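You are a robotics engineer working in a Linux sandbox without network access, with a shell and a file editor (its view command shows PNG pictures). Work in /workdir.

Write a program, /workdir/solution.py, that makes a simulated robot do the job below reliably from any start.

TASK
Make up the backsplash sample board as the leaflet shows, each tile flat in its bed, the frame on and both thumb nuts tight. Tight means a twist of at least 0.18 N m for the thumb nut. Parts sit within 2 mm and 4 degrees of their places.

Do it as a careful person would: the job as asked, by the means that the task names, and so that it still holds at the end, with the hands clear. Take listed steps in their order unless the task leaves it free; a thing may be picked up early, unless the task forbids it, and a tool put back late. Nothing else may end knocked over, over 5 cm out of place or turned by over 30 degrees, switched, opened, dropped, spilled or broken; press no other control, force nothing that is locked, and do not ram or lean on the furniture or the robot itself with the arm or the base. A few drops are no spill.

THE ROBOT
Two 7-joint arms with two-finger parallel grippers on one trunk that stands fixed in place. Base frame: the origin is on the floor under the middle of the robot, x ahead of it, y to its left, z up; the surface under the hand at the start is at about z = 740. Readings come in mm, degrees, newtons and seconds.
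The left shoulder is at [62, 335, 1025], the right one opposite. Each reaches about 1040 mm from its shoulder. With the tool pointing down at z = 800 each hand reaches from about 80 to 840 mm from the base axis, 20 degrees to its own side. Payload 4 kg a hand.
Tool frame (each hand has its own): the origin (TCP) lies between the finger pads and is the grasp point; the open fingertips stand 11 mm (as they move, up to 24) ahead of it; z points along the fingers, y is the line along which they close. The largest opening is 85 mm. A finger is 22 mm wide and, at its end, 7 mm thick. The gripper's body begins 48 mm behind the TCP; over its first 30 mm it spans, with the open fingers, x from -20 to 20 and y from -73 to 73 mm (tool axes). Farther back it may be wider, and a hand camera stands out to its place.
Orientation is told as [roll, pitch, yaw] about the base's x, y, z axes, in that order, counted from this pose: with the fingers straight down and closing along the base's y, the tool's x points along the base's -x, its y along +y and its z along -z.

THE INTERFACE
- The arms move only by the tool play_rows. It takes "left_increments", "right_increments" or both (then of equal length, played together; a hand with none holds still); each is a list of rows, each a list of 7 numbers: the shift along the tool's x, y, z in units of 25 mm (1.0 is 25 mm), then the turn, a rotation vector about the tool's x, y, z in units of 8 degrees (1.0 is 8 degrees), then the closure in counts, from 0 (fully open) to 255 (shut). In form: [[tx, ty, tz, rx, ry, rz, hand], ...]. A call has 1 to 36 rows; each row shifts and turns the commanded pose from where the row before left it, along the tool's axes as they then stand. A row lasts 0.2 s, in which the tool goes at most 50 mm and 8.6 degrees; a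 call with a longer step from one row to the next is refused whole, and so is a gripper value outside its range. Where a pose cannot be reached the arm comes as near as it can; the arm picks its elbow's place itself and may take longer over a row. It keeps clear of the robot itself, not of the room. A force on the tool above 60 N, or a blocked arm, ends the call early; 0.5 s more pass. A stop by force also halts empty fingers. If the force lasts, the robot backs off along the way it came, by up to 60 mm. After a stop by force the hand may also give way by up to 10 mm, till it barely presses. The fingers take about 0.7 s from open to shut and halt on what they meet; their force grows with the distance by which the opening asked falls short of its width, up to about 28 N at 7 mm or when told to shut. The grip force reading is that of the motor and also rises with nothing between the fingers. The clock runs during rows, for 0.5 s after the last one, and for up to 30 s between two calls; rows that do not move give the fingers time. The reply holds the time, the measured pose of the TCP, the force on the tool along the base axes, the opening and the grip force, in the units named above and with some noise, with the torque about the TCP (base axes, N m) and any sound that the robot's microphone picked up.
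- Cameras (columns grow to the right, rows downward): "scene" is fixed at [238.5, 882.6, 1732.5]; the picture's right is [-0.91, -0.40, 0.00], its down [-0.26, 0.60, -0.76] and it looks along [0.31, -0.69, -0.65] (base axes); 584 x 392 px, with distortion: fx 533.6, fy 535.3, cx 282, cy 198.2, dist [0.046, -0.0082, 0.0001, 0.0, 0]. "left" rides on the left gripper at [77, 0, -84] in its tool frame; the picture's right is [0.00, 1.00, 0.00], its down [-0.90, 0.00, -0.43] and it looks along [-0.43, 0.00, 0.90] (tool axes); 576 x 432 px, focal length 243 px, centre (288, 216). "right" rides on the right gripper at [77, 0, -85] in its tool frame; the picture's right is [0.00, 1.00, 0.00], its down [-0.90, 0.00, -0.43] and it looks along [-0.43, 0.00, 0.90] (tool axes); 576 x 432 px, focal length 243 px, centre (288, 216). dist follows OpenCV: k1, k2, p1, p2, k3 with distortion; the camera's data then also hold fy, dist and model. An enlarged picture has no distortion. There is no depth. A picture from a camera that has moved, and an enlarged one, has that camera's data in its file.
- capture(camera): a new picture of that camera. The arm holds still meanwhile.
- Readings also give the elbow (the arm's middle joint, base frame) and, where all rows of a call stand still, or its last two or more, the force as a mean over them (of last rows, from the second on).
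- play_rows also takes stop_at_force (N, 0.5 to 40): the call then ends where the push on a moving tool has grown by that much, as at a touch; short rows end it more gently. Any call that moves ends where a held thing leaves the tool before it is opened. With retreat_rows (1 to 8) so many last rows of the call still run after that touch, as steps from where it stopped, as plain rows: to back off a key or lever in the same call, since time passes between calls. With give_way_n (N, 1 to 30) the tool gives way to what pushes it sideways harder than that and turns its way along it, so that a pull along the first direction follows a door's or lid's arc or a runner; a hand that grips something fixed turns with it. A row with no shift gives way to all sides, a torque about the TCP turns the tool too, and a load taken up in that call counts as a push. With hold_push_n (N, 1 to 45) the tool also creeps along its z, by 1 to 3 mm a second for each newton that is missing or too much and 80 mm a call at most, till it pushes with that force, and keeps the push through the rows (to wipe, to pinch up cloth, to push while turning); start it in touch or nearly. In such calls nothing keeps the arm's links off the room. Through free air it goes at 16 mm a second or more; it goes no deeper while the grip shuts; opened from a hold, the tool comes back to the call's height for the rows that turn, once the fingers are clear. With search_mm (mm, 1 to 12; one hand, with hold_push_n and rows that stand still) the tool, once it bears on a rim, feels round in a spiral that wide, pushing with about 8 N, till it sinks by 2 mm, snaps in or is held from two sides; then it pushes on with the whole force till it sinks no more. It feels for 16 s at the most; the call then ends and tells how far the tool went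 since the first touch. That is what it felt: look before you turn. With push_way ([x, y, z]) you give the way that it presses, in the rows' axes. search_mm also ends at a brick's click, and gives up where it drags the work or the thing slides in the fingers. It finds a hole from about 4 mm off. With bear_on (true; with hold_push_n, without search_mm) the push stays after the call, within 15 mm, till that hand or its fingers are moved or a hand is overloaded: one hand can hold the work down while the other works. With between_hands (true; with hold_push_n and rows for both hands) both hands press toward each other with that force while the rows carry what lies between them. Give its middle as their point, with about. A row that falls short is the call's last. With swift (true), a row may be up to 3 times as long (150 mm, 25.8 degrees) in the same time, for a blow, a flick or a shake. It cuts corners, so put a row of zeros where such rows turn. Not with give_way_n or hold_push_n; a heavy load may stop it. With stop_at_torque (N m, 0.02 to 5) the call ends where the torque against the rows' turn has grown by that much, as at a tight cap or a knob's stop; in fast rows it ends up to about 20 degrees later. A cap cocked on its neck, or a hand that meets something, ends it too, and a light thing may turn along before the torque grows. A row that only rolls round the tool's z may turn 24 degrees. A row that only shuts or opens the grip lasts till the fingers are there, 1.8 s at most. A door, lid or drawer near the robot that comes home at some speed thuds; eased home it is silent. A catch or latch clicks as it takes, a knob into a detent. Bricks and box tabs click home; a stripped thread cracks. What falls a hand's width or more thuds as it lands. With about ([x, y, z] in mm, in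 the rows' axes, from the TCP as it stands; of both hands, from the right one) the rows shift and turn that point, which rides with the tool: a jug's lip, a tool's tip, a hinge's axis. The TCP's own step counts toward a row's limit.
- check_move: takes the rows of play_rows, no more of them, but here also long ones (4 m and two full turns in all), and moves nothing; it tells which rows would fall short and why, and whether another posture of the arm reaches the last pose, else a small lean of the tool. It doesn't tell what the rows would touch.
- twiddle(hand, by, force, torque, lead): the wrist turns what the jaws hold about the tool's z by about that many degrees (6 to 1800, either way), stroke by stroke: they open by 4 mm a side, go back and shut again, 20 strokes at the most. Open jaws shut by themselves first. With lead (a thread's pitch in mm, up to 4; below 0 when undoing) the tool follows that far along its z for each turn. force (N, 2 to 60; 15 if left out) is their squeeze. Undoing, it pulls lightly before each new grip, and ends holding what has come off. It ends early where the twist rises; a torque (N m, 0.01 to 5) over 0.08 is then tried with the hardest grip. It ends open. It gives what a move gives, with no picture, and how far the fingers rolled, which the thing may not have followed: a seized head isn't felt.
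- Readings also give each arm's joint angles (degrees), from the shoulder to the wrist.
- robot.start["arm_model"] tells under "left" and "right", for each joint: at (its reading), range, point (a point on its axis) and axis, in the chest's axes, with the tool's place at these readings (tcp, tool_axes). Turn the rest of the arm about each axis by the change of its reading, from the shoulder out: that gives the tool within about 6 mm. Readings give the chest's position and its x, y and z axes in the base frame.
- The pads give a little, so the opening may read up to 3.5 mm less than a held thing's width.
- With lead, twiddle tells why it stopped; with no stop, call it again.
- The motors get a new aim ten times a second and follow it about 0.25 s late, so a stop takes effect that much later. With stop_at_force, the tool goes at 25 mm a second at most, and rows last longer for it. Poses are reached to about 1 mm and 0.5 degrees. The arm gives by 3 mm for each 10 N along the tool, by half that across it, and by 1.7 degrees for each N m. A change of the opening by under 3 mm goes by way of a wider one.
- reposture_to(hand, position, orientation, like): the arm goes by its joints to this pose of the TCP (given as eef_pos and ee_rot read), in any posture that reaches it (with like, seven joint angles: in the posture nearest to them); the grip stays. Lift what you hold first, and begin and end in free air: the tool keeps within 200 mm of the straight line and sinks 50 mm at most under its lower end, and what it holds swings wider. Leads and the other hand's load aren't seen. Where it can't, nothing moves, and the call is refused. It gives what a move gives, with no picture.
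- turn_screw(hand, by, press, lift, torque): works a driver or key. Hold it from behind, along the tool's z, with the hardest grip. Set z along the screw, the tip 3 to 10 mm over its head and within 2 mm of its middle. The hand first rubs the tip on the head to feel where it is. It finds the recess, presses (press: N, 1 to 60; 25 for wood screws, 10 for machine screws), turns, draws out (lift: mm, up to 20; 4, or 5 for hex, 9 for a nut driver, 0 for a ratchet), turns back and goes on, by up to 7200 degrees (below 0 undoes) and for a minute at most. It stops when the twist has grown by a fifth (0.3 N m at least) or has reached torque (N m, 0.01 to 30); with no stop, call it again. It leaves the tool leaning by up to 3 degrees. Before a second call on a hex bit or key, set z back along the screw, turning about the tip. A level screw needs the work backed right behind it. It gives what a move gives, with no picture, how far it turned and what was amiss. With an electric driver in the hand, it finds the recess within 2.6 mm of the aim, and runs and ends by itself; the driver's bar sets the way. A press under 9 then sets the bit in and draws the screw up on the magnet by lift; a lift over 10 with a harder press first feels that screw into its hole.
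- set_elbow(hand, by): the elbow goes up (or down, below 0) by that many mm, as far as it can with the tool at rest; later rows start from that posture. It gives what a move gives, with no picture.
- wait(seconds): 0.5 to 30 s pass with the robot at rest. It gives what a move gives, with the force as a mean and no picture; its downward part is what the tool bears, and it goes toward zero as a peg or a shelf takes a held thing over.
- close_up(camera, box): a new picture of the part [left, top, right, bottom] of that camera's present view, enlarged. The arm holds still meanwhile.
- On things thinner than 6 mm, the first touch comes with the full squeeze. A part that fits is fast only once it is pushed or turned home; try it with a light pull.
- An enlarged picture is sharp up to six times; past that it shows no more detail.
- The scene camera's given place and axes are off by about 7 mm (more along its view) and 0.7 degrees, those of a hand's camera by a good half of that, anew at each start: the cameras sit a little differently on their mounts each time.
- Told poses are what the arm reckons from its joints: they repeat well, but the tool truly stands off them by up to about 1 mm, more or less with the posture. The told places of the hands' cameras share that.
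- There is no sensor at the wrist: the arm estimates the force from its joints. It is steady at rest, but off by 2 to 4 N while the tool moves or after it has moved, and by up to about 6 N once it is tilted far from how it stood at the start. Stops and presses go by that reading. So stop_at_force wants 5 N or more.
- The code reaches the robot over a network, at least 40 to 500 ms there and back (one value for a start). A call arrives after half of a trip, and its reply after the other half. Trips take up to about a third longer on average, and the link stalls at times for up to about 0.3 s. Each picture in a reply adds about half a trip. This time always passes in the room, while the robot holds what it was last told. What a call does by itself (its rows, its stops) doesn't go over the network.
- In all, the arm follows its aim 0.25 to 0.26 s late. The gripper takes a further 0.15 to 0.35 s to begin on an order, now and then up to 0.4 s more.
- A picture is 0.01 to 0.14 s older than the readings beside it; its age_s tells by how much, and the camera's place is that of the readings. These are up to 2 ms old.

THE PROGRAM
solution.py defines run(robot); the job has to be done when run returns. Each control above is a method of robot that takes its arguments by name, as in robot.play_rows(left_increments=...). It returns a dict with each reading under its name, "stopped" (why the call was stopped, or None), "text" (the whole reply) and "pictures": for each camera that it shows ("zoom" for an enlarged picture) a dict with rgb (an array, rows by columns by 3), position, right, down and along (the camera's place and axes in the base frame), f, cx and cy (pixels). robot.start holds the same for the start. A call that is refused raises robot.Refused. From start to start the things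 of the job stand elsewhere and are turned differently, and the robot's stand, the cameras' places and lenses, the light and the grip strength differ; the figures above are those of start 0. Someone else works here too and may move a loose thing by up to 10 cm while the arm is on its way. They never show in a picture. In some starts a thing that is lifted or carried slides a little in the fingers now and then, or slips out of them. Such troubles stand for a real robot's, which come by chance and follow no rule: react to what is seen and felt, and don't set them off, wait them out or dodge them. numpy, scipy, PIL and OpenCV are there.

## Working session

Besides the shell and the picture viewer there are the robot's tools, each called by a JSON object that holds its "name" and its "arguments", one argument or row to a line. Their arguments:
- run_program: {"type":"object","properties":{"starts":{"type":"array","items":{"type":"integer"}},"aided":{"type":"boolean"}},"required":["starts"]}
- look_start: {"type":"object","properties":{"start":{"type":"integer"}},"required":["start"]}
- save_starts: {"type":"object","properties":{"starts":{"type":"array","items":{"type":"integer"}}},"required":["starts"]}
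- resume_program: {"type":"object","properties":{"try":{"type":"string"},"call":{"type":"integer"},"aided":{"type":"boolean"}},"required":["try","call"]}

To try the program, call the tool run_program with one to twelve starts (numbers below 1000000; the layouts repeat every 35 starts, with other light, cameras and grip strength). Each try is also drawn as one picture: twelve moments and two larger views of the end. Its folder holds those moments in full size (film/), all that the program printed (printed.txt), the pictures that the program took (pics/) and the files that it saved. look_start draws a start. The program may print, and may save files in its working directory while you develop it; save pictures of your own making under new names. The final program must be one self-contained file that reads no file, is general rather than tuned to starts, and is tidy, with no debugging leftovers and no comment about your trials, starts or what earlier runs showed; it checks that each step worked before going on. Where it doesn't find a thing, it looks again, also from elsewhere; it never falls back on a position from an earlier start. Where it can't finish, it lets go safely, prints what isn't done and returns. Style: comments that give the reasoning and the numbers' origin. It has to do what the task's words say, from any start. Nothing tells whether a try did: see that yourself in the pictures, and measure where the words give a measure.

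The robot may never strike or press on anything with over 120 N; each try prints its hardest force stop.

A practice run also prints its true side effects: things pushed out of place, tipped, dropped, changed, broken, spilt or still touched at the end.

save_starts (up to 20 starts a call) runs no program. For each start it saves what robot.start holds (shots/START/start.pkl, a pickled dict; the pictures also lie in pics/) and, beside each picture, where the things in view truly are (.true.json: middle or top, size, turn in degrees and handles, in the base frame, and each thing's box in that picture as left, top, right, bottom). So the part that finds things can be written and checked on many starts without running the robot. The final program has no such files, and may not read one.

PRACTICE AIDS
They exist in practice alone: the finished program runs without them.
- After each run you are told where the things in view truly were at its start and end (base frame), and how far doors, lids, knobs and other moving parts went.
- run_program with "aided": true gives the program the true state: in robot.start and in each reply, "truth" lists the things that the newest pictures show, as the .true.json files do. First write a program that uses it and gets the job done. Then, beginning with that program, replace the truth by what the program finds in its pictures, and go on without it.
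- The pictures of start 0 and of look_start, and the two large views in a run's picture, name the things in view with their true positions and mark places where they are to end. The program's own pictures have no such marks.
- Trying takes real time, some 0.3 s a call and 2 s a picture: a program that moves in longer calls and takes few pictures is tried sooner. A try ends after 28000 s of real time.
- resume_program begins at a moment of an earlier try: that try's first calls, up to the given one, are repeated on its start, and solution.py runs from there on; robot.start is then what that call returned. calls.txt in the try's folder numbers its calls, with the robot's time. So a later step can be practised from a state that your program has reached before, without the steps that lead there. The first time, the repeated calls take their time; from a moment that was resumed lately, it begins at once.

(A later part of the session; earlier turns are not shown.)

{"name": "run_program", "arguments": {
  "starts": [33,35,44,45,46,47,50,54,55,57,61,62],
  "aided": true
}}

```text
start 33: the program ran to its end; ended at 1635 s after 747 calls; force stops 0; side effects: none; picture: runs/024_start33/film.png
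truly, at the start (base frame, mm): sample board middle [665.0, 40.0, 762.0], turned -90.0 degrees; travertine tile middle [669.0, -181.0, 745.0], turned -90.0 degrees; travertine tile middle [642.0, -313.0, 745.0], turned -129.0 degrees; medium slate strip middle [540.0, -268.0, 745.0], turned -157.0 degrees; short glass strip middle [796.0, 9.0, 745.0], turned 100.0 degrees; long glass strip middle [658.0, -399.0, 745.0], turned -178.0 degrees; short marble strip middle [504.0, -381.0, 745.0], turned 92.0 degrees; long glass strip middle [532.0, -152.0, 745.0], turned -98.0 degrees; medium glass strip middle [558.0, -347.0, 745.0], turned -99.0 degrees; travertine tile middle [816.0, -170.0, 745.0], turned 69.0 degrees; travertine tile middle [784.0, -287.0, 745.0], turned -176.0 degrees; sample frame middle [681.0, 315.0, 744.0], turned -3.0 degrees; thumb nut middle [566.0, 454.0, 747.0], turned 61.0 degrees; thumb nut middle [691.0, 490.0, 747.0], turned 5.0 degrees; model end wall middle [610.0, -487.0, 780.0], turned 0.0 degrees; model partition middle [610.0, -529.0, 780.0], turned 0.0 degrees
truly, at the end (base frame, mm): sample board middle [603.0, 55.0, 762.0], turned -83.0 degrees; travertine tile middle [650.0, 113.0, 759.0], turned -83.0 degrees; travertine tile middle [663.0, 9.0, 759.0], turned -83.0 degrees; medium slate strip middle [609.0, 126.0, 759.0], turned 97.0 degrees; short glass strip middle [615.0, 70.0, 759.0], turned 97.0 degrees; long glass strip middle [623.0, 1.0, 759.0], turned 97.0 degrees; short marble strip middle [580.0, 135.0, 759.0], turned 96.0 degrees; long glass strip middle [588.0, 66.0, 759.0], turned -83.0 degrees; medium glass strip middle [598.0, -16.0, 759.0], turned -83.0 degrees; travertine tile middle [543.0, 101.0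, 759.0], turned 97.0 degrees; travertine tile middle [555.0, -2.0, 759.0], turned 97.0 degrees; sample frame middle [603.0, 54.0, 769.0], turned -84.0 degrees; thumb nut middle [589.0, 176.0, 780.0], turned 19.0 degrees; thumb nut middle [617.0, -66.0, 780.0], turned -6.0 degrees; model partition middle [610.0, -529.0, 780.0], turned 0.0 degrees; model end wall middle [610.0, -487.0, 780.0], turned 0.0 degrees
Working on the frame: the frame is not on the studs. Looking again.
The board is made up: ten tiles, the frame, both nuts tight.

start 35: the program ran to its end; ended at 1720 s after 797 calls; force stops 1, the hardest at 60 N; side effects: none; picture: runs/024_start35/film.png
truly, at the start (base frame, mm): sample board middle [641.0, -102.0, 762.0], turned -87.0 degrees; travertine tile middle [698.0, -295.0, 745.0], turned 173.0 degrees; travertine tile middle [671.0, -483.0, 745.0], turned -85.0 degrees; medium slate strip middle [673.0, -573.0, 745.0], turned 178.0 degrees; short glass strip middle [542.0, -578.0, 745.0], turned -98.0 degrees; long glass strip middle [547.0, -382.0, 745.0], turned -85.0 degrees; short marble strip middle [581.0, -486.0, 745.0], turned 8.0 degrees; long glass strip middle [595.0, -401.0, 745.0], turned -92.0 degrees; medium glass strip middle [661.0, -370.0, 745.0], turned -39.0 degrees; travertine tile middle [774.0, -409.0, 745.0], turned -172.0 degrees; travertine tile middle [897.0, -449.0, 745.0], turned -133.0 degrees; sample frame middle [675.0, 198.0, 744.0], turned 0.0 degrees; thumb nut middle [597.0, 327.0, 747.0], turned -180.0 degrees; thumb nut middle [896.0, 340.0, 747.0], turned -144.0 degrees; model end wall middle [610.0, -637.0, 780.0], turned 0.0 degrees; model partition middle [610.0, -679.0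, 780.0], turned 0.0 degrees
truly, at the end (base frame, mm): sample board middle [640.0, -101.0, 762.0], turned -87.0 degrees; travertine tile middle [698.0, -150.0, 759.0], turned 93.0 degrees; travertine tile middle [691.0, -46.0, 759.0], turned -87.0 degrees; medium slate strip middle [650.0, -30.0, 759.0], turned 93.0 degrees; short glass strip middle [653.0, -87.0, 759.0], turned -87.0 degrees; long glass strip middle [657.0, -156.0, 759.0], turned -87.0 degrees; short marble strip middle [622.0, -20.0, 759.0], turned 93.0 degrees; long glass strip middle [626.0, -90.0, 759.0], turned -87.0 degrees; medium glass strip middle [631.0, -172.0, 759.0], turned -86.0 degrees; travertine tile middle [583.0, -52.0, 759.0], turned -87.0 degrees; travertine tile middle [590.0, -156.0, 759.0], turned -86.0 degrees; sample frame middle [639.0, -101.0, 769.0], turned 93.0 degrees; thumb nut middle [633.0, 21.0, 780.0], turned 136.0 degrees; thumb nut middle [648.0, -223.0, 780.0], turned 169.0 degrees; model end wall middle [610.0, -637.0, 780.0], turned 0.0 degrees; model partition middle [610.0, -679.0, 780.0], turned 0.0 degrees
Working on the travertine at (-52, 54): the travertine is not where it was seen. Looking again.
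Working on the travertine at (52, -54): the right arm stopped in row 12 (right hand): the held thing left the tool; the commanded pose is now the measured one. Looking again.
Working on the frame: the board has moved. Looking again.
The board is made up: ten tiles, the frame, both nuts tight.

start 44: the program ran to its end; ended at 1617 s after 746 calls; force stops 0; side effects: none; picture: runs/024_start44/film.png
truly, at the start (base frame, mm): sample board middle [656.0, 47.0, 762.0], turned -87.0 degrees; travertine tile middle [663.0, -171.0, 745.0], turned -83.0 degrees; travertine tile middle [673.0, -350.0, 745.0], turned 0.0 degrees; medium slate strip middle [602.0, -409.0, 745.0], turned 13.0 degrees; short glass strip middle [855.0, -241.0, 745.0], turned -161.0 degrees; long glass strip middle [543.0, -345.0, 745.0], turned 167.0 degrees; short marble strip middle [529.0, -415.0, 745.0], turned 162.0 degrees; long glass strip middle [594.0, -251.0, 745.0], turned -91.0 degrees; medium glass strip middle [531.0, -173.0, 745.0], turned 86.0 degrees; travertine tile middle [783.0, -150.0, 745.0], turned 14.0 degrees; travertine tile middle [788.0, -361.0, 745.0], turned -117.0 degrees; sample frame middle [670.0, 312.0, 744.0], turned 1.0 degrees; thumb nut middle [555.0, 446.0, 747.0], turned 146.0 degrees; thumb nut middle [718.0, 446.0, 747.0], turned 68.0 degrees; model end wall middle [610.0, -487.0, 780.0], turned 0.0 degrees; model partition middle [610.0, -529.0, 780.0], turned 0.0 degrees
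truly, at the end (base frame, mm): sample board middle [608.0, 50.0, 762.0], turned -82.0 degrees; travertine tile middle [654.0, 109.0, 759.0], turned -82.0 degrees; travertine tile middle [669.0, 6.0, 759.0], turned -82.0 degrees; medium slate strip middle [612.0, 121.0, 759.0], turned 98.0 degrees; short glass strip middle [620.0, 66.0, 759.0], turned -81.0 degrees; long glass strip middle [629.0, -3.0, 759.0], turned 98.0 degrees; short marble strip middle [583.0, 130.0, 759.0], turned 98.0 degrees; long glass strip middle [593.0, 60.0, 759.0], turned -82.0 degrees; medium glass strip middle [604.0, -21.0, 759.0], turned 98.0 degrees; travertine tile middle [547.0, 94.0, 759.0], turned 98.0 degrees; travertine tile middle [562.0, -9.0, 759.0], turned -82.0 degrees; sample frame middle [608.0, 49.0, 769.0], turned -82.0 degrees; thumb nut middle [591.0, 171.0, 780.0], turned 141.0 degrees; thumb nut middle [625.0, -71.0, 780.0], turned 65.0 degrees; model partition middle [610.0, -529.0, 780.0], turned 0.0 degrees; model end wall middle [610.0, -487.0, 780.0], turned 0.0 degrees
Working on the frame: the frame is not on the studs. Looking again.
The board is made up: ten tiles, the frame, both nuts tight.

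start 45: the program ran to its end; ended at 1744 s after 792 calls; force stops 0; side effects: none; picture: runs/024_start45/film.png
truly, at the start (base frame, mm): sample board middle [691.0, 41.0, 762.0], turned -90.0 degrees; travertine tile middle [673.0, -197.0, 745.0], turned -89.0 degrees; travertine tile middle [653.0, -317.0, 745.0], turned -96.0 degrees; medium slate strip middle [654.0, -424.0, 745.0], turned -9.0 degrees; short glass strip middle [596.0, -152.0, 745.0], turned 91.0 degrees; long glass strip middle [513.0, -322.0, 745.0], turned -79.0 degrees; short marble strip middle [572.0, -388.0, 745.0], turned 124.0 degrees; long glass strip middle [586.0, -266.0, 745.0], turned -95.0 degrees; medium glass strip middle [531.0, -89.0, 745.0], turned -86.0 degrees; travertine tile middle [753.0, -212.0, 745.0], turned -102.0 degrees; travertine tile middle [757.0, -379.0, 745.0], turned -45.0 degrees; sample frame middle [672.0, 322.0, 744.0], turned 7.0 degrees; thumb nut middle [631.0, 470.0, 747.0], turned -158.0 degrees; thumb nut middle [526.0, 478.0, 747.0], turned 71.0 degrees; model end wall middle [610.0, -487.0, 780.0], turned 0.0 degrees; model partition middle [610.0, -529.0, 780.0], turned 0.0 degrees
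truly, at the end (base frame, mm): sample board middle [609.0, 45.0, 762.0], turned -86.0 degrees; travertine tile middle [658.0, 101.0, 759.0], turned -86.0 degrees; travertine tile middle [667.0, -2.0, 759.0], turned -85.0 degrees; medium slate strip middle [617.0, 116.0, 759.0], turned -86.0 degrees; short glass strip middle [621.0, 60.0, 759.0], turned 94.0 degrees; long glass strip middle [626.0, -9.0, 759.0], turned -86.0 degrees; short marble strip middle [589.0, 125.0, 759.0], turned 94.0 degrees; long glass strip middle [595.0, 56.0, 759.0], turned -86.0 degrees; medium glass strip middle [601.0, -26.0, 759.0], turned -86.0 degrees; travertine tile middle [559.0, -11.0, 759.0], turned -86.0 degrees; travertine tile middle [551.0, 92.0, 759.0], turned -86.0 degrees; sample frame middle [610.0, 45.0, 769.0], turned 94.0 degrees; thumb nut middle [599.0, 167.0, 780.0], turned 158.0 degrees; thumb nut middle [618.0, -77.0, 780.0], turned 46.0 degrees; model partition middle [610.0, -529.0, 780.0], turned 0.0 degrees; model end wall middle [610.0, -487.0, 780.0], turned 0.0 degrees
Working on the frame: the board has moved. Looking again.
Working on the nut at (122, 0): the nut has come down beside the stud. Looking again.
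The board is made up: ten tiles, the frame, both nuts tight.

start 46: the program ran to its end; ended at 1548 s after 679 calls; force stops 0; side effects: none; picture: runs/024_start46/film.png
truly, at the start (base frame, mm): sample board middle [665.0, 40.0, 762.0], turned -90.0 degrees; travertine tile middle [749.0, -164.0, 745.0], turned -146.0 degrees; travertine tile middle [645.0, -396.0, 745.0], turned -172.0 degrees; medium slate strip middle [554.0, -320.0, 745.0], turned -22.0 degrees; short glass strip middle [806.0, 136.0, 745.0], turned -29.0 degrees; long glass strip middle [582.0, -218.0, 745.0], turned -64.0 degrees; short marble strip middle [537.0, -409.0, 745.0], turned 46.0 degrees; long glass strip middle [515.0, -31.0, 745.0], turned -84.0 degrees; medium glass strip middle [565.0, -138.0, 745.0], turned 7.0 degrees; travertine tile middle [701.0, -291.0, 745.0], turned -142.0 degrees; travertine tile middle [845.0, -357.0, 745.0], turned -173.0 degrees; sample frame middle [685.0, 333.0, 744.0], turned 2.0 degrees; thumb nut middle [564.0, 464.0, 747.0], turned 88.0 degrees; thumb nut middle [781.0, 499.0, 747.0], turned 143.0 degrees; model end wall middle [610.0, -487.0, 780.0], turned 0.0 degrees; model partition middle [610.0, -529.0, 780.0], turned 0.0 degrees
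truly, at the end (base frame, mm): sample board middle [613.0, 24.0, 762.0], turned -97.0 degrees; travertine tile middle [566.0, 82.0, 759.0], turned -97.0 degrees; travertine tile middle [661.0, -34.0, 759.0], turned -97.0 degrees; medium slate strip middle [635.0, 91.0, 759.0], turned -97.0 degrees; short glass strip middle [629.0, 36.0, 759.0], turned -97.0 degrees; long glass strip middle [620.0, -34.0, 759.0], turned -97.0 degrees; short marble strip middle [610.0, 107.0, 759.0], turned 84.0 degrees; long glass strip middle [601.0, 37.0, 759.0], turned -97.0 degrees; medium glass strip middle [592.0, -44.0, 759.0], turned 83.0 degrees; travertine tile middle [673.0, 69.0, 759.0], turned -97.0 degrees; travertine tile middle [553.0, -21.0, 759.0], turned -97.0 degrees; sample frame middle [614.0, 23.0, 769.0], turned 83.0 degrees; thumb nut middle [628.0, 145.0, 780.0], turned 46.0 degrees; thumb nut middle [599.0, -97.0, 780.0], turned 99.0 degrees; model partition middle [610.0, -529.0, 780.0], turned 0.0 degrees; model end wall middle [610.0, -487.0, 780.0], turned 0.0 degrees
The board is made up: ten tiles, the frame, both nuts tight.

start 47: the program ran to its end; ended at 1184 s after 512 calls; force stops 0; side effects: none; picture: runs/024_start47/film.png
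truly, at the start (base frame, mm): sample board middle [671.0, 47.0, 762.0], turned -91.0 degrees; travertine tile middle [725.0, -176.0, 745.0], turned -86.0 degrees; travertine tile middle [722.0, -298.0, 745.0], turned -85.0 degrees; medium slate strip middle [526.0, -393.0, 745.0], turned 169.0 degrees; short glass strip middle [526.0, 127.0, 745.0], turned -179.0 degrees; long glass strip middle [566.0, -162.0, 745.0], turned -85.0 degrees; short marble strip middle [649.0, -290.0, 745.0], turned 177.0 degrees; long glass strip middle [639.0, -417.0, 745.0], turned -20.0 degrees; medium glass strip middle [532.0, 36.0, 745.0], turned -91.0 degrees; travertine tile middle [812.0, -296.0, 745.0], turned 101.0 degrees; travertine tile middle [814.0, -408.0, 745.0], turned 19.0 degrees; sample frame middle [693.0, 340.0, 744.0], turned 180.0 degrees; thumb nut middle [644.0, 480.0, 747.0], turned 130.0 degrees; thumb nut middle [585.0, 479.0, 747.0], turned -101.0 degrees; model end wall middle [610.0, -487.0, 780.0], turned 0.0 degrees; model partition middle [610.0, -529.0, 780.0], turned 0.0 degrees
truly, at the end (base frame, mm): sample board middle [614.0, 31.0, 762.0], turned -99.0 degrees; travertine tile middle [674.0, 74.0, 759.0], turned -99.0 degrees; travertine tile middle [660.0, -28.0, 759.0], turned -98.0 degrees; medium slate strip middle [591.0, 31.0, 763.0], turned 124.0 degrees; short glass strip middle [521.0, 310.0, 745.0], turned -91.0 degrees; long glass strip middle [620.0, -181.0, 745.0], turned -100.0 degrees; short marble strip middle [649.0, -290.0, 745.0], turned 177.0 degrees; long glass strip middle [639.0, -417.0, 745.0], turned -20.0 degrees; medium glass strip middle [521.0, 240.0, 745.0], turned -91.0 degrees; travertine tile middle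 [812.0, -296.0, 745.0], turned 101.0 degrees; travertine tile middle [814.0, -408.0, 745.0], turned 19.0 degrees; sample frame middle [748.0, 309.0, 744.0], turned 180.0 degrees; thumb nut middle [644.0, 480.0, 747.0], turned 130.0 degrees; thumb nut middle [585.0, 479.0, 747.0], turned -101.0 degrees; model partition middle [610.0, -529.0, 780.0], turned 0.0 degrees; model end wall middle [610.0, -487.0, 780.0], turned 0.0 degrees
Working on the slate at (-70, 13.5): the left arm stopped in row 16 (left hand): the held thing left the tool; the commanded pose is now the measured one. Looking again.
Working on the slate at (-70, 13.5): the slate's bed is empty. Looking again.
Working on the slate at (-70, 13.5): the slate's bed is empty. Looking again.
Working on the slate at (-70, 13.5): the left arm cannot reach its goal. Looking again.
Working on the slate at (-70, 13.5): the slate's bed is empty. Looking again.
Working on the slate at (-70, 13.5): the slate's bed is empty. Looking again.
Working on the slate at (-70, 13.5): the slate is not in the fingers. Looking again.
Working on the slate at (-70, 13.5): the slate's bed is empty. Looking again.
Working on the slate at (-70, 13.5): the slate's bed is empty. Looking again.
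Working on the slate at (-70, 13.5): the slate is not in the fingers. Looking again.
Not done: slate at (-70, 13.5); short black at (-14, 13.5); long amber at (56, 13.5); marble at (-82, -13.5); long black at (-12, -13.5); medium amber at (70, -13.5); travertine at (-52, -54); travertine at (52, -54); frame; nut at (-122, 0); nut at (122, 0)

start 50: the program ran to its end; ended at 1713 s after 747 calls; force stops 1, the hardest at 60 N; side effects: none; picture: runs/024_start50/film.png
truly, at the start (base frame, mm): sample board middle [709.0, 38.0, 762.0], turned -93.0 degrees; travertine tile middle [665.0, -177.0, 745.0], turned -91.0 degrees; travertine tile middle [607.0, -328.0, 745.0], turned -88.0 degrees; medium slate strip middle [687.0, -300.0, 745.0], turned 49.0 degrees; short glass strip middle [569.0, -139.0, 745.0], turned -119.0 degrees; long glass strip middle [539.0, -324.0, 745.0], turned 98.0 degrees; short marble strip middle [551.0, -424.0, 745.0], turned -160.0 degrees; long glass strip middle [831.0, -216.0, 745.0], turned 89.0 degrees; medium glass strip middle [543.0, -12.0, 745.0], turned -135.0 degrees; travertine tile middle [768.0, -176.0, 745.0], turned -91.0 degrees; travertine tile middle [745.0, -384.0, 745.0], turned -3.0 degrees; sample frame middle [666.0, 308.0, 744.0], turned 2.0 degrees; thumb nut middle [654.0, 472.0, 747.0], turned -83.0 degrees; thumb nut middle [522.0, 455.0, 747.0], turned -107.0 degrees; model end wall middle [610.0, -487.0, 780.0], turned 0.0 degrees; model partition middle [610.0, -529.0, 780.0], turned 0.0 degrees
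truly, at the end (base frame, mm): sample board middle [641.0, 39.0, 762.0], turned -100.0 degrees; travertine tile middle [704.0, 81.0, 759.0], turned -100.0 degrees; travertine tile middle [685.0, -22.0, 759.0], turned -100.0 degrees; medium slate strip middle [667.0, 105.0, 759.0], turned 80.0 degrees; short glass strip middle [657.0, 50.0, 759.0], turned -100.0 degrees; long glass strip middle [644.0, -19.0, 759.0], turned 80.0 degrees; short marble strip middle [642.0, 122.0, 759.0], turned -100.0 degrees; long glass strip middle [630.0, 53.0, 759.0], turned 80.0 degrees; medium glass strip middle [616.0, -28.0, 759.0], turned -100.0 degrees; travertine tile middle [597.0, 99.0, 759.0], turned -100.0 degrees; travertine tile middle [579.0, -3.0, 759.0], turned 80.0 degrees; sample frame middle [641.0, 39.0, 769.0], turned 80.0 degrees; thumb nut middle [620.0, -81.0, 780.0], turned -127.0 degrees; thumb nut middle [662.0, 159.0, 780.0], turned -111.0 degrees; model partition middle [610.0, -529.0, 780.0], turned 0.0 degrees; model end wall middle [610.0, -487.0, 780.0], turned 0.0 degrees
The board is made up: ten tiles, the frame, both nuts tight.

start 54: the program ran to its end; ended at 2249 s after 1095 calls; force stops 0; side effects: none; picture: runs/024_start54/film.png
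truly, at the start (base frame, mm): sample board middle [659.0, 99.0, 762.0], turned -1.0 degrees; travertine tile middle [643.0, -158.0, 745.0], turned -96.0 degrees; travertine tile middle [654.0, -286.0, 745.0], turned -91.0 degrees; medium slate strip middle [554.0, -411.0, 745.0], turned 161.0 degrees; short glass strip middle [847.0, -380.0, 745.0], turned 162.0 degrees; long glass strip middle [530.0, -253.0, 745.0], turned -86.0 degrees; short marble strip middle [806.0, -237.0, 745.0], turned 75.0 degrees; long glass strip middle [587.0, -323.0, 745.0], turned 81.0 degrees; medium glass strip middle [530.0, -137.0, 745.0], turned 49.0 degrees; travertine tile middle [741.0, -229.0, 745.0], turned 84.0 degrees; travertine tile middle [765.0, -108.0, 745.0], turned -39.0 degrees; sample frame middle [650.0, 322.0, 744.0], turned 1.0 degrees; thumb nut middle [548.0, 469.0, 747.0], turned -9.0 degrees; thumb nut middle [675.0, 488.0, 747.0], turned -106.0 degrees; model end wall middle [610.0, -487.0, 780.0], turned 0.0 degrees; model partition middle [610.0, -529.0, 780.0], turned 0.0 degrees
truly, at the end (base frame, mm): sample board middle [644.0, 276.0, 762.0], turned -31.0 degrees; travertine tile middle [628.0, 349.0, 759.0], turned 148.0 degrees; travertine tile middle [717.0, 294.0, 759.0], turned 149.0 degrees; medium slate strip middle [592.0, 323.0, 759.0], turned 148.0 degrees; short glass strip middle [640.0, 294.0, 759.0], turned 148.0 degrees; long glass strip middle [699.0, 258.0, 759.0], turned 148.0 degrees; short marble strip middle [568.0, 307.0, 759.0], turned -32.0 degrees; long glass strip middle [627.0, 270.0, 759.0], turned -32.0 degrees; medium glass strip middle [697.0, 227.0, 759.0], turned -31.0 degrees; travertine tile middle [572.0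, 256.0, 759.0], turned -32.0 degrees; travertine tile middle [661.0, 202.0, 759.0], turned -31.0 degrees; sample frame middle [644.0, 276.0, 769.0], turned -31.0 degrees; thumb nut middle [548.0, 469.0, 747.0], turned -9.0 degrees; thumb nut middle [540.0, 340.0, 780.0], turned -109.0 degrees; model partition middle [610.0, -529.0, 780.0], turned 0.0 degrees; model end wall middle [610.0, -487.0, 780.0], turned 0.0 degrees
Working on the travertine at (52, 54): the travertine is not where it was seen. Looking again.
Working on the frame: the frame is not on the studs. Looking again.
Working on the frame: the fingers did not come down beside the frame. Looking again.
Working on the frame: the frame is not in the fingers. Looking again.
Working on the frame: the frame is not in the fingers. Looking again.
Working on the frame: the fingers did not come down beside the frame. Looking again.
Working on the frame: the frame is not on the studs. Looking again.
Not done: nut at (-122, 0); nut at (122, 0)

start 55: the program ran to its end; ended at 1784 s after 790 calls; force stops 1, the hardest at 60 N; side effects: none; picture: runs/024_start55/film.png
truly, at the start (base frame, mm): sample board middle [685.0, 119.0, 762.0], turned -90.0 degrees; travertine tile middle [894.0, -102.0, 745.0], turned -141.0 degrees; travertine tile middle [665.0, -225.0, 745.0], turned -92.0 degrees; medium slate strip middle [588.0, -291.0, 745.0], turned 43.0 degrees; short glass strip middle [532.0, 100.0, 745.0], turned -166.0 degrees; long glass strip middle [538.0, -174.0, 745.0], turned -87.0 degrees; short marble strip middle [526.0, -289.0, 745.0], turned 99.0 degrees; long glass strip middle [654.0, -99.0, 745.0], turned -144.0 degrees; medium glass strip middle [531.0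, 5.0, 745.0], turned 41.0 degrees; travertine tile middle [758.0, -122.0, 745.0], turned -106.0 degrees; travertine tile middle [882.0, -282.0, 745.0], turned 138.0 degrees; sample frame middle [645.0, 423.0, 744.0], turned 1.0 degrees; thumb nut middle [534.0, 248.0, 747.0], turned 140.0 degrees; thumb nut middle [545.0, 570.0, 747.0], turned -163.0 degrees; model end wall middle [610.0, -387.0, 780.0], turned 0.0 degrees; model partition middle [610.0, -429.0, 780.0], turned 0.0 degrees
truly, at the end (base frame, mm): sample board middle [663.0, 141.0, 762.0], turned -90.0 degrees; travertine tile middle [608.0, 193.0, 759.0], turned -90.0 degrees; travertine tile middle [717.0, 193.0, 759.0], turned -90.0 degrees; medium slate strip middle [676.0, 211.0, 759.0], turned 90.0 degrees; short glass strip middle [676.0, 155.0, 759.0], turned -90.0 degrees; long glass strip middle [676.0, 86.0, 759.0], turned -90.0 degrees; short marble strip middle [649.0, 223.0, 759.0], turned 90.0 degrees; long glass strip middle [649.0, 153.0, 759.0], turned -89.0 degrees; medium glass strip middle [650.0, 71.0, 759.0], turned 90.0 degrees; travertine tile middle [717.0, 89.0, 759.0], turned -90.0 degrees; travertine tile middle [609.0, 89.0, 759.0], turned 90.0 degrees; sample frame middle [662.0, 141.0, 769.0], turned 90.0 degrees; thumb nut middle [662.0, 263.0, 780.0], turned 139.0 degrees; thumb nut middle [664.0, 19.0, 780.0], turned 152.0 degrees; model partition middle [610.0, -429.0, 780.0], turned 0.0 degrees; model end wall middle [610.0, -387.0, 780.0], turned 0.0 degrees
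Working on the frame: the frame is not on the studs. Looking again.
The board is made up: ten tiles, the frame, both nuts tight.

start 57: the program ran to its end; ended at 2060 s after 856 calls; force stops 0; side effects: none; picture: runs/024_start57/film.png
truly, at the start (base frame, mm): sample board middle [677.0, 24.0, 762.0], turned 6.0 degrees; travertine tile middle [764.0, -251.0, 745.0], turned -87.0 degrees; travertine tile middle [618.0, -347.0, 745.0], turned -100.0 degrees; medium slate strip middle [534.0, -210.0, 745.0], turned 151.0 degrees; short glass strip middle [840.0, -135.0, 745.0], turned 83.0 degrees; long glass strip middle [522.0, -398.0, 745.0], turned 58.0 degrees; short marble strip middle [508.0, -476.0, 745.0], turned -5.0 degrees; long glass strip middle [802.0, -472.0, 745.0], turned -19.0 degrees; medium glass strip middle [719.0, -417.0, 745.0], turned -82.0 degrees; travertine tile middle [649.0, -168.0, 745.0], turned -173.0 degrees; travertine tile middle [949.0, -344.0, 745.0], turned 96.0 degrees; sample frame middle [717.0, 261.0, 744.0], turned -6.0 degrees; thumb nut middle [702.0, 425.0, 747.0], turned -119.0 degrees; thumb nut middle [532.0, 183.0, 747.0], turned -12.0 degrees
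truly, at the end (base frame, mm): sample board middle [626.0, -225.0, 762.0], turned 9.0 degrees; travertine tile middle [584.0, -286.0, 759.0], turned 9.0 degrees; travertine tile middle [668.0, -164.0, 759.0], turned -171.0 degrees; medium slate strip middle [555.0, -223.0, 759.0], turned -171.0 degrees; short glass strip middle [611.0, -214.0, 759.0], turned 9.0 degrees; long glass strip middle [679.0, -203.0, 759.0], turned 9.0 degrees; short marble strip middle [548.0, -251.0, 759.0], turned 9.0 degrees; long glass strip middle [617.0, -240.0, 759.0], turned 9.0 degrees; medium glass strip middle [697.0, -227.0, 759.0], turned 9.0 degrees; travertine tile middle [567.0, -180.0, 759.0], turned -171.0 degrees; travertine tile middle [687.0, -270.0, 759.0], turned -171.0 degrees; sample frame middle [627.0, -226.0, 769.0], turned 9.0 degrees; thumb nut middle [747.0, -206.0, 780.0], turned -125.0 degrees; thumb nut middle [506.0, -245.0, 780.0], turned -58.0 degrees; model end wall middle [610.0, -537.0, 780.0], turned 0.0 degrees; model partition middle [610.0, -579.0, 780.0], turned 0.0 degrees
Working on the travertine at (52, -54): the travertine is not where it was seen. Looking again.
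The board is made up: ten tiles, the frame, both nuts tight.

start 61: the program ran to its end; ended at 1723 s after 845 calls; force stops 1, the hardest at 60 N; side effects: none; picture: runs/024_start61/film.png
truly, at the start (base frame, mm): sample board middle [658.0, -178.0, 762.0], turned 91.0 degrees; travertine tile middle [713.0, -403.0, 745.0], turned -88.0 degrees; travertine tile middle [745.0, -543.0, 745.0], turned -77.0 degrees; medium slate strip middle [651.0, -554.0, 745.0], turned -106.0 degrees; short glass strip middle [901.0, -595.0, 745.0], turned 148.0 degrees; long glass strip middle [573.0, -499.0, 745.0], turned -89.0 degrees; short marble strip middle [592.0, -618.0, 745.0], turned -56.0 degrees; long glass strip middle [641.0, -439.0, 745.0], turned -72.0 degrees; medium glass strip middle [573.0, -370.0, 745.0], turned -121.0 degrees; travertine tile middle [844.0, -350.0, 745.0], turned 51.0 degrees; travertine tile middle [920.0, -518.0, 745.0], turned 162.0 degrees; sample frame middle [717.0, 80.0, 744.0], turned 0.0 degrees; thumb nut middle [739.0, 238.0, 747.0], turned -20.0 degrees; thumb nut middle [656.0, 260.0, 747.0], turned 66.0 degrees; model end wall middle [660.0, -687.0, 780.0], turned 0.0 degrees; model partition middle [660.0, -729.0, 780.0], turned 0.0 degrees
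truly, at the end (base frame, mm): sample board middle [640.0, -168.0, 762.0], turned 92.0 degrees; travertine tile middle [589.0, -222.0, 759.0], turned -88.0 degrees; travertine tile middle [696.0, -217.0, 759.0], turned -88.0 degrees; medium slate strip middle [630.0, -238.0, 759.0], turned -88.0 degrees; short glass strip middle [628.0, -182.0, 759.0], turned 92.0 degrees; long glass strip middle [625.0, -112.0, 759.0], turned -88.0 degrees; short marble strip middle [657.0, -249.0, 759.0], turned -87.0 degrees; long glass strip middle [655.0, -180.0, 759.0], turned -88.0 degrees; medium glass strip middle [651.0, -97.0, 759.0], turned -88.0 degrees; travertine tile middle [584.0, -118.0, 759.0], turned 92.0 degrees; travertine tile middle [693.0, -113.0, 759.0], turned 92.0 degrees; sample frame middle [640.0, -168.0, 769.0], turned 93.0 degrees; thumb nut middle [645.0, -290.0, 780.0], turned -25.0 degrees; thumb nut middle [636.0, -46.0, 780.0], turned 25.0 degrees; model end wall middle [660.0, -687.0, 780.0], turned 0.0 degrees; model partition middle [660.0, -729.0, 780.0], turned 0.0 degrees
Working on the long black at (-12, -13.5): the right arm stopped in row 10 (right hand): the held thing left the tool; the commanded pose is now the measured one. Looking again.
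Working on the medium amber at (70, -13.5): the medium amber does not go down in its bed. Looking again.
The board is made up: ten tiles, the frame, both nuts tight.

start 62: the program ran to its end; ended at 1806 s after 825 calls; force stops 0; side effects: none; picture: runs/024_start62/film.png
truly, at the start (base frame, mm): sample board middle [670.0, 138.0, 762.0], turned 175.0 degrees; travertine tile middle [661.0, -77.0, 745.0], turned -75.0 degrees; travertine tile middle [849.0, -123.0, 745.0], turned 108.0 degrees; medium slate strip middle [538.0, -26.0, 745.0], turned -71.0 degrees; short glass strip middle [839.0, -29.0, 745.0], turned -132.0 degrees; long glass strip middle [528.0, -136.0, 745.0], turned -97.0 degrees; short marble strip middle [637.0, -255.0, 745.0], turned -125.0 degrees; long glass strip middle [584.0, -148.0, 745.0], turned -103.0 degrees; medium glass strip middle [593.0, -37.0, 745.0], turned -92.0 degrees; travertine tile middle [745.0, -94.0, 745.0], turned -98.0 degrees; travertine tile middle [723.0, -277.0, 745.0], turned -106.0 degrees; sample frame middle [670.0, 412.0, 744.0], turned 1.0 degrees; thumb nut middle [683.0, 282.0, 747.0], turned -147.0 degrees; thumb nut middle [577.0, 550.0, 747.0], turned -11.0 degrees; model end wall middle [610.0, -387.0, 780.0], turned 0.0 degrees; model partition middle [610.0, -429.0, 780.0], turned 0.0 degrees
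truly, at the end (base frame, mm): sample board middle [625.0, 210.0, 762.0], turned 175.0 degrees; travertine tile middle [671.0, 151.0, 759.0], turned 175.0 degrees; travertine tile middle [578.0, 268.0, 759.0], turned 175.0 degrees; medium slate strip middle [693.0, 189.0, 759.0], turned -5.0 degrees; short glass strip middle [638.0, 194.0, 759.0], turned 175.0 degrees; long glass strip middle [568.0, 201.0, 759.0], turned 175.0 degrees; short marble strip middle [708.0, 215.0, 759.0], turned 175.0 degrees; long glass strip middle [638.0, 221.0, 759.0], turned 175.0 degrees; medium glass strip middle [557.0, 229.0, 759.0], turned 175.0 degrees; travertine tile middle [682.0, 258.0, 759.0], turned 175.0 degrees; travertine tile middle [568.0, 160.0, 759.0], turned 175.0 degrees; sample frame middle [624.0, 210.0, 769.0], turned -6.0 degrees; thumb nut middle [746.0, 198.0, 780.0], turned -148.0 degrees; thumb nut middle [503.0, 221.0, 780.0], turned -18.0 degrees; model partition middle [610.0, -429.0, 780.0], turned 0.0 degrees; model end wall middle [610.0, -387.0, 780.0], turned 0.0 degrees
The board is made up: ten tiles, the frame, both nuts tight.
```

```bash
cd /workdir; ls; ls runs | tail -15; wc -l src/*.py; for s in 35 50 55 61; do echo == $s; grep -n ' ! ' runs/024_start$s/log.txt | head; done
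```

```text
ba0.py
ba1.py
build.sh
cands.pkl
ed.py
exp1.py
exp2.py
exp3.py
lay.py
lib0.py
mkresume.py
mont.py
mounts11.pkl
pics
q0.pkl
runs
sheet.py
shots
solution.py
src
src_old
src_v1
src_v2
src_v3
src_v4
src_v5
src_v6
src_v7
src_v8
start0
sv.py
t1.py
t10.py
t11.py
t12.py
t13.py
t14.py
t15.py
t16.py
t17.py
t18.py
t19.py
t2.py
t20.py
t21.py
t22.py
t23.py
t24.py
t25.py
t26.py
t27.py
t28.py
t29.py
t3.py
t30.py
t31.py
t32.py
t33.py
t34.py
t35.py
t36.py
t4.py
t5.py
t6.py
t7.py
t8.py
t9.py
tab.py
tl.py
023_start43
023_start63
023_start67
024_start33
024_start35
024_start44
024_start45
024_start46
024_start47
024_start50
024_start54
024_start55
024_start57
024_start61
024_start62
   326 src/a_core.py
   214 src/b_model.py
   185 src/c_edges.py
   237 src/d_survey.py
   100 src/dev.py
   248 src/e_plan.py
   849 src/f_job.py
  2159 total
== 35
115:[328 535s]     ! play_rows [623.7, -27.7, 791.0] 0.0 stopped in row 3 (right hand): the force on the tool passed its limit at 60 N (the readings are from after the stop); the commanded pose is now the me stops so far: 1, the hardest at 60 N
117:[329 536s]   ! play_rows [624.2, -28.2, 801.0] 0.0  stops so far: 1, the hardest at 60 N
118:[330 537s]   ! play_rows [623.0, -27.2, 804.8] 0.0  stops so far: 1, the hardest at 60 N
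119:[331 538s]    ! play_rows [622.2, -14.5, 800.7] 0.0  stops so far: 1, the hardest at 60 N
120:[332 540s]     ! play_rows [622.1, -14.4, 780.4] 0.0  stops so far: 1, the hardest at 60 N
122:[333 541s]   ! play_rows [621.9, -14.5, 794.2] 0.0  stops so far: 1, the hardest at 60 N
123:[334 543s]    ! play_rows [623.5, -45.4, 801.3] 0.0  stops so far: 1, the hardest at 60 N
124:[335 545s]     ! play_rows [623.7, -44.5, 791.8] 0.0 stopped in row 8 (right hand): the force on the tool changed by as much as was asked; the commanded pose now lies on the row's line, as far along as t stops so far: 1, the hardest at 60 N
125:[336 547s]     ! play_rows [623.8, -44.7, 791.9] 0.0 stopped in row 4 (right hand): the force on the tool changed by as much as was asked; the commanded pose now lies on the row's line, as far along as t stops so far: 1, the hardest at 60 N
128:[337 555s]    ! play_rows [623.0, -16.3, 791.9] 0.0  stops so far: 1, the hardest at 60 N
== 50
207:[575 1052s]    ! play_rows [616.7, -25.1, 788.3] 0.0 stopped in row 6 (right hand): the force on the tool passed its limit at 60 N (the readings are from after the stop); the commanded pose is now the me stops so far: 1, the hardest at 60 N
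208:[576 1053s]   ! play_rows [617.0, -25.4, 802.7] 0.0  stops so far: 1, the hardest at 60 N
209:[577 1054s]   ! play_rows [616.6, -27.9, 833.3] 59.5  stops so far: 1, the hardest at 60 N
212:[580 1058s]    ! play_rows [613.5, -47.4, 800.8] 0.0  stops so far: 1, the hardest at 60 N
213:[581 1061s]     ! play_rows [612.8, -47.5, 788.1] 0.0 stopped in row 10 (right hand): the force on the tool changed by as much as was asked; the commanded pose now lies on the row's line, as far along as  stops so far: 1, the hardest at 60 N
215:[582 1062s]   ! play_rows [613.0, -46.9, 800.6] 0.0  stops so far: 1, the hardest at 60 N
216:[583 1064s]    ! play_rows [619.8, -9.5, 800.8] 0.0  stops so far: 1, the hardest at 60 N
217:[584 1067s]     ! play_rows [619.7, -9.7, 788.0] 0.0 stopped in row 10 (right hand): the force on the tool changed by as much as was asked; the commanded pose now lies on the row's line, as far along as  stops so far: 1, the hardest at 60 N
219:[585 1068s]   ! play_rows [619.2, -10.0, 800.6] 0.0  stops so far: 1, the hardest at 60 N
220:[586 1069s]   ! play_rows [619.8, -9.7, 831.6] 0.0  stops so far: 1, the hardest at 60 N
== 55
115:[353 640s]    ! play_rows [678.3, 83.4, 789.7] 0.0 stopped in row 18 (left hand): the force on the tool passed its limit at 60 N (the readings are from after the stop); the commanded pose is now the me stops so far: 1, the hardest at 60 N
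116:[354 641s]   ! play_rows [677.1, 83.4, 804.8] 0.0  stops so far: 1, the hardest at 60 N
117:[355 643s]   ! play_rows [676.1, 84.0, 832.7] 59.2  stops so far: 1, the hardest at 60 N
120:[358 647s]    ! play_rows [676.0, 51.3, 800.5] 0.0  stops so far: 1, the hardest at 60 N
121:[359 650s]     ! play_rows [675.9, 51.2, 788.6] 0.0 stopped in row 10 (left hand): the force on the tool changed by as much as was asked; the commanded pose now lies on the row's line, as far along as t stops so far: 1, the hardest at 60 N
123:[360 651s]   ! play_rows [675.7, 51.5, 801.3] 0.0  stops so far: 1, the hardest at 60 N
124:[361 653s]    ! play_rows [676.0, 117.3, 800.4] 0.0  stops so far: 1, the hardest at 60 N
125:[362 656s]     ! play_rows [675.8, 117.2, 791.5] 0.0 stopped in row 8 (left hand): the force on the tool changed by as much as was asked; the commanded pose now lies on the row's line, as far along as th stops so far: 1, the hardest at 60 N
126:[363 657s]     ! play_rows [675.9, 117.1, 791.5] 0.0 stopped in row 4 (left hand): the force on the tool changed by as much as was asked; the commanded pose now lies on the row's line, as far along as th stops so far: 1, the hardest at 60 N
128:[364 658s]   ! play_rows [675.3, 117.3, 804.0] 0.0  stops so far: 1, the hardest at 60 N
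== 61
124:[364 566s]  ! play_rows [720.7, -319.1, 800.3] 0.0 stopped in row 10 (right hand): the held thing left the tool; the commanded pose is now the measured one 
251:[628 1016s]    ! play_rows [652.1, -95.1, 787.7] 0.0 stopped in row 15 (right hand): the force on the tool passed its limit at 60 N (the readings are from after the stop); the commanded pose is now the m stops so far: 1, the hardest at 60 N
252:[629 1017s]   ! play_rows [651.8, -94.8, 802.5] 0.0  stops so far: 1, the hardest at 60 N
253:[630 1018s]   ! play_rows [651.6, -97.3, 833.6] 60.4  stops so far: 1, the hardest at 60 N
256:[633 1022s]    ! play_rows [650.3, -78.2, 800.6] 0.0  stops so far: 1, the hardest at 60 N
257:[634 1024s]     ! play_rows [650.2, -78.7, 787.6] 0.0 stopped in row 8 (right hand): the force on the tool changed by as much as was asked; the commanded pose now lies on the row's line, as far along as t stops so far: 1, the hardest at 60 N
259:[635 1024s]   ! play_rows [650.2, -78.4, 799.9] 0.0  stops so far: 1, the hardest at 60 N
260:[636 1026s]    ! play_rows [651.3, -116.0, 801.3] 0.0  stops so far: 1, the hardest at 60 N
261:[637 1029s]     ! play_rows [651.8, -116.1, 787.8] 0.0 stopped in row 10 (right hand): the force on the tool changed by as much as was asked; the commanded pose now lies on the row's line, as far along as  stops so far: 1, the hardest at 60 N
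263:[638 1030s]   ! play_rows [651.9, -116.0, 800.3] 0.0  stops so far: 1, the hardest at 60 N
```

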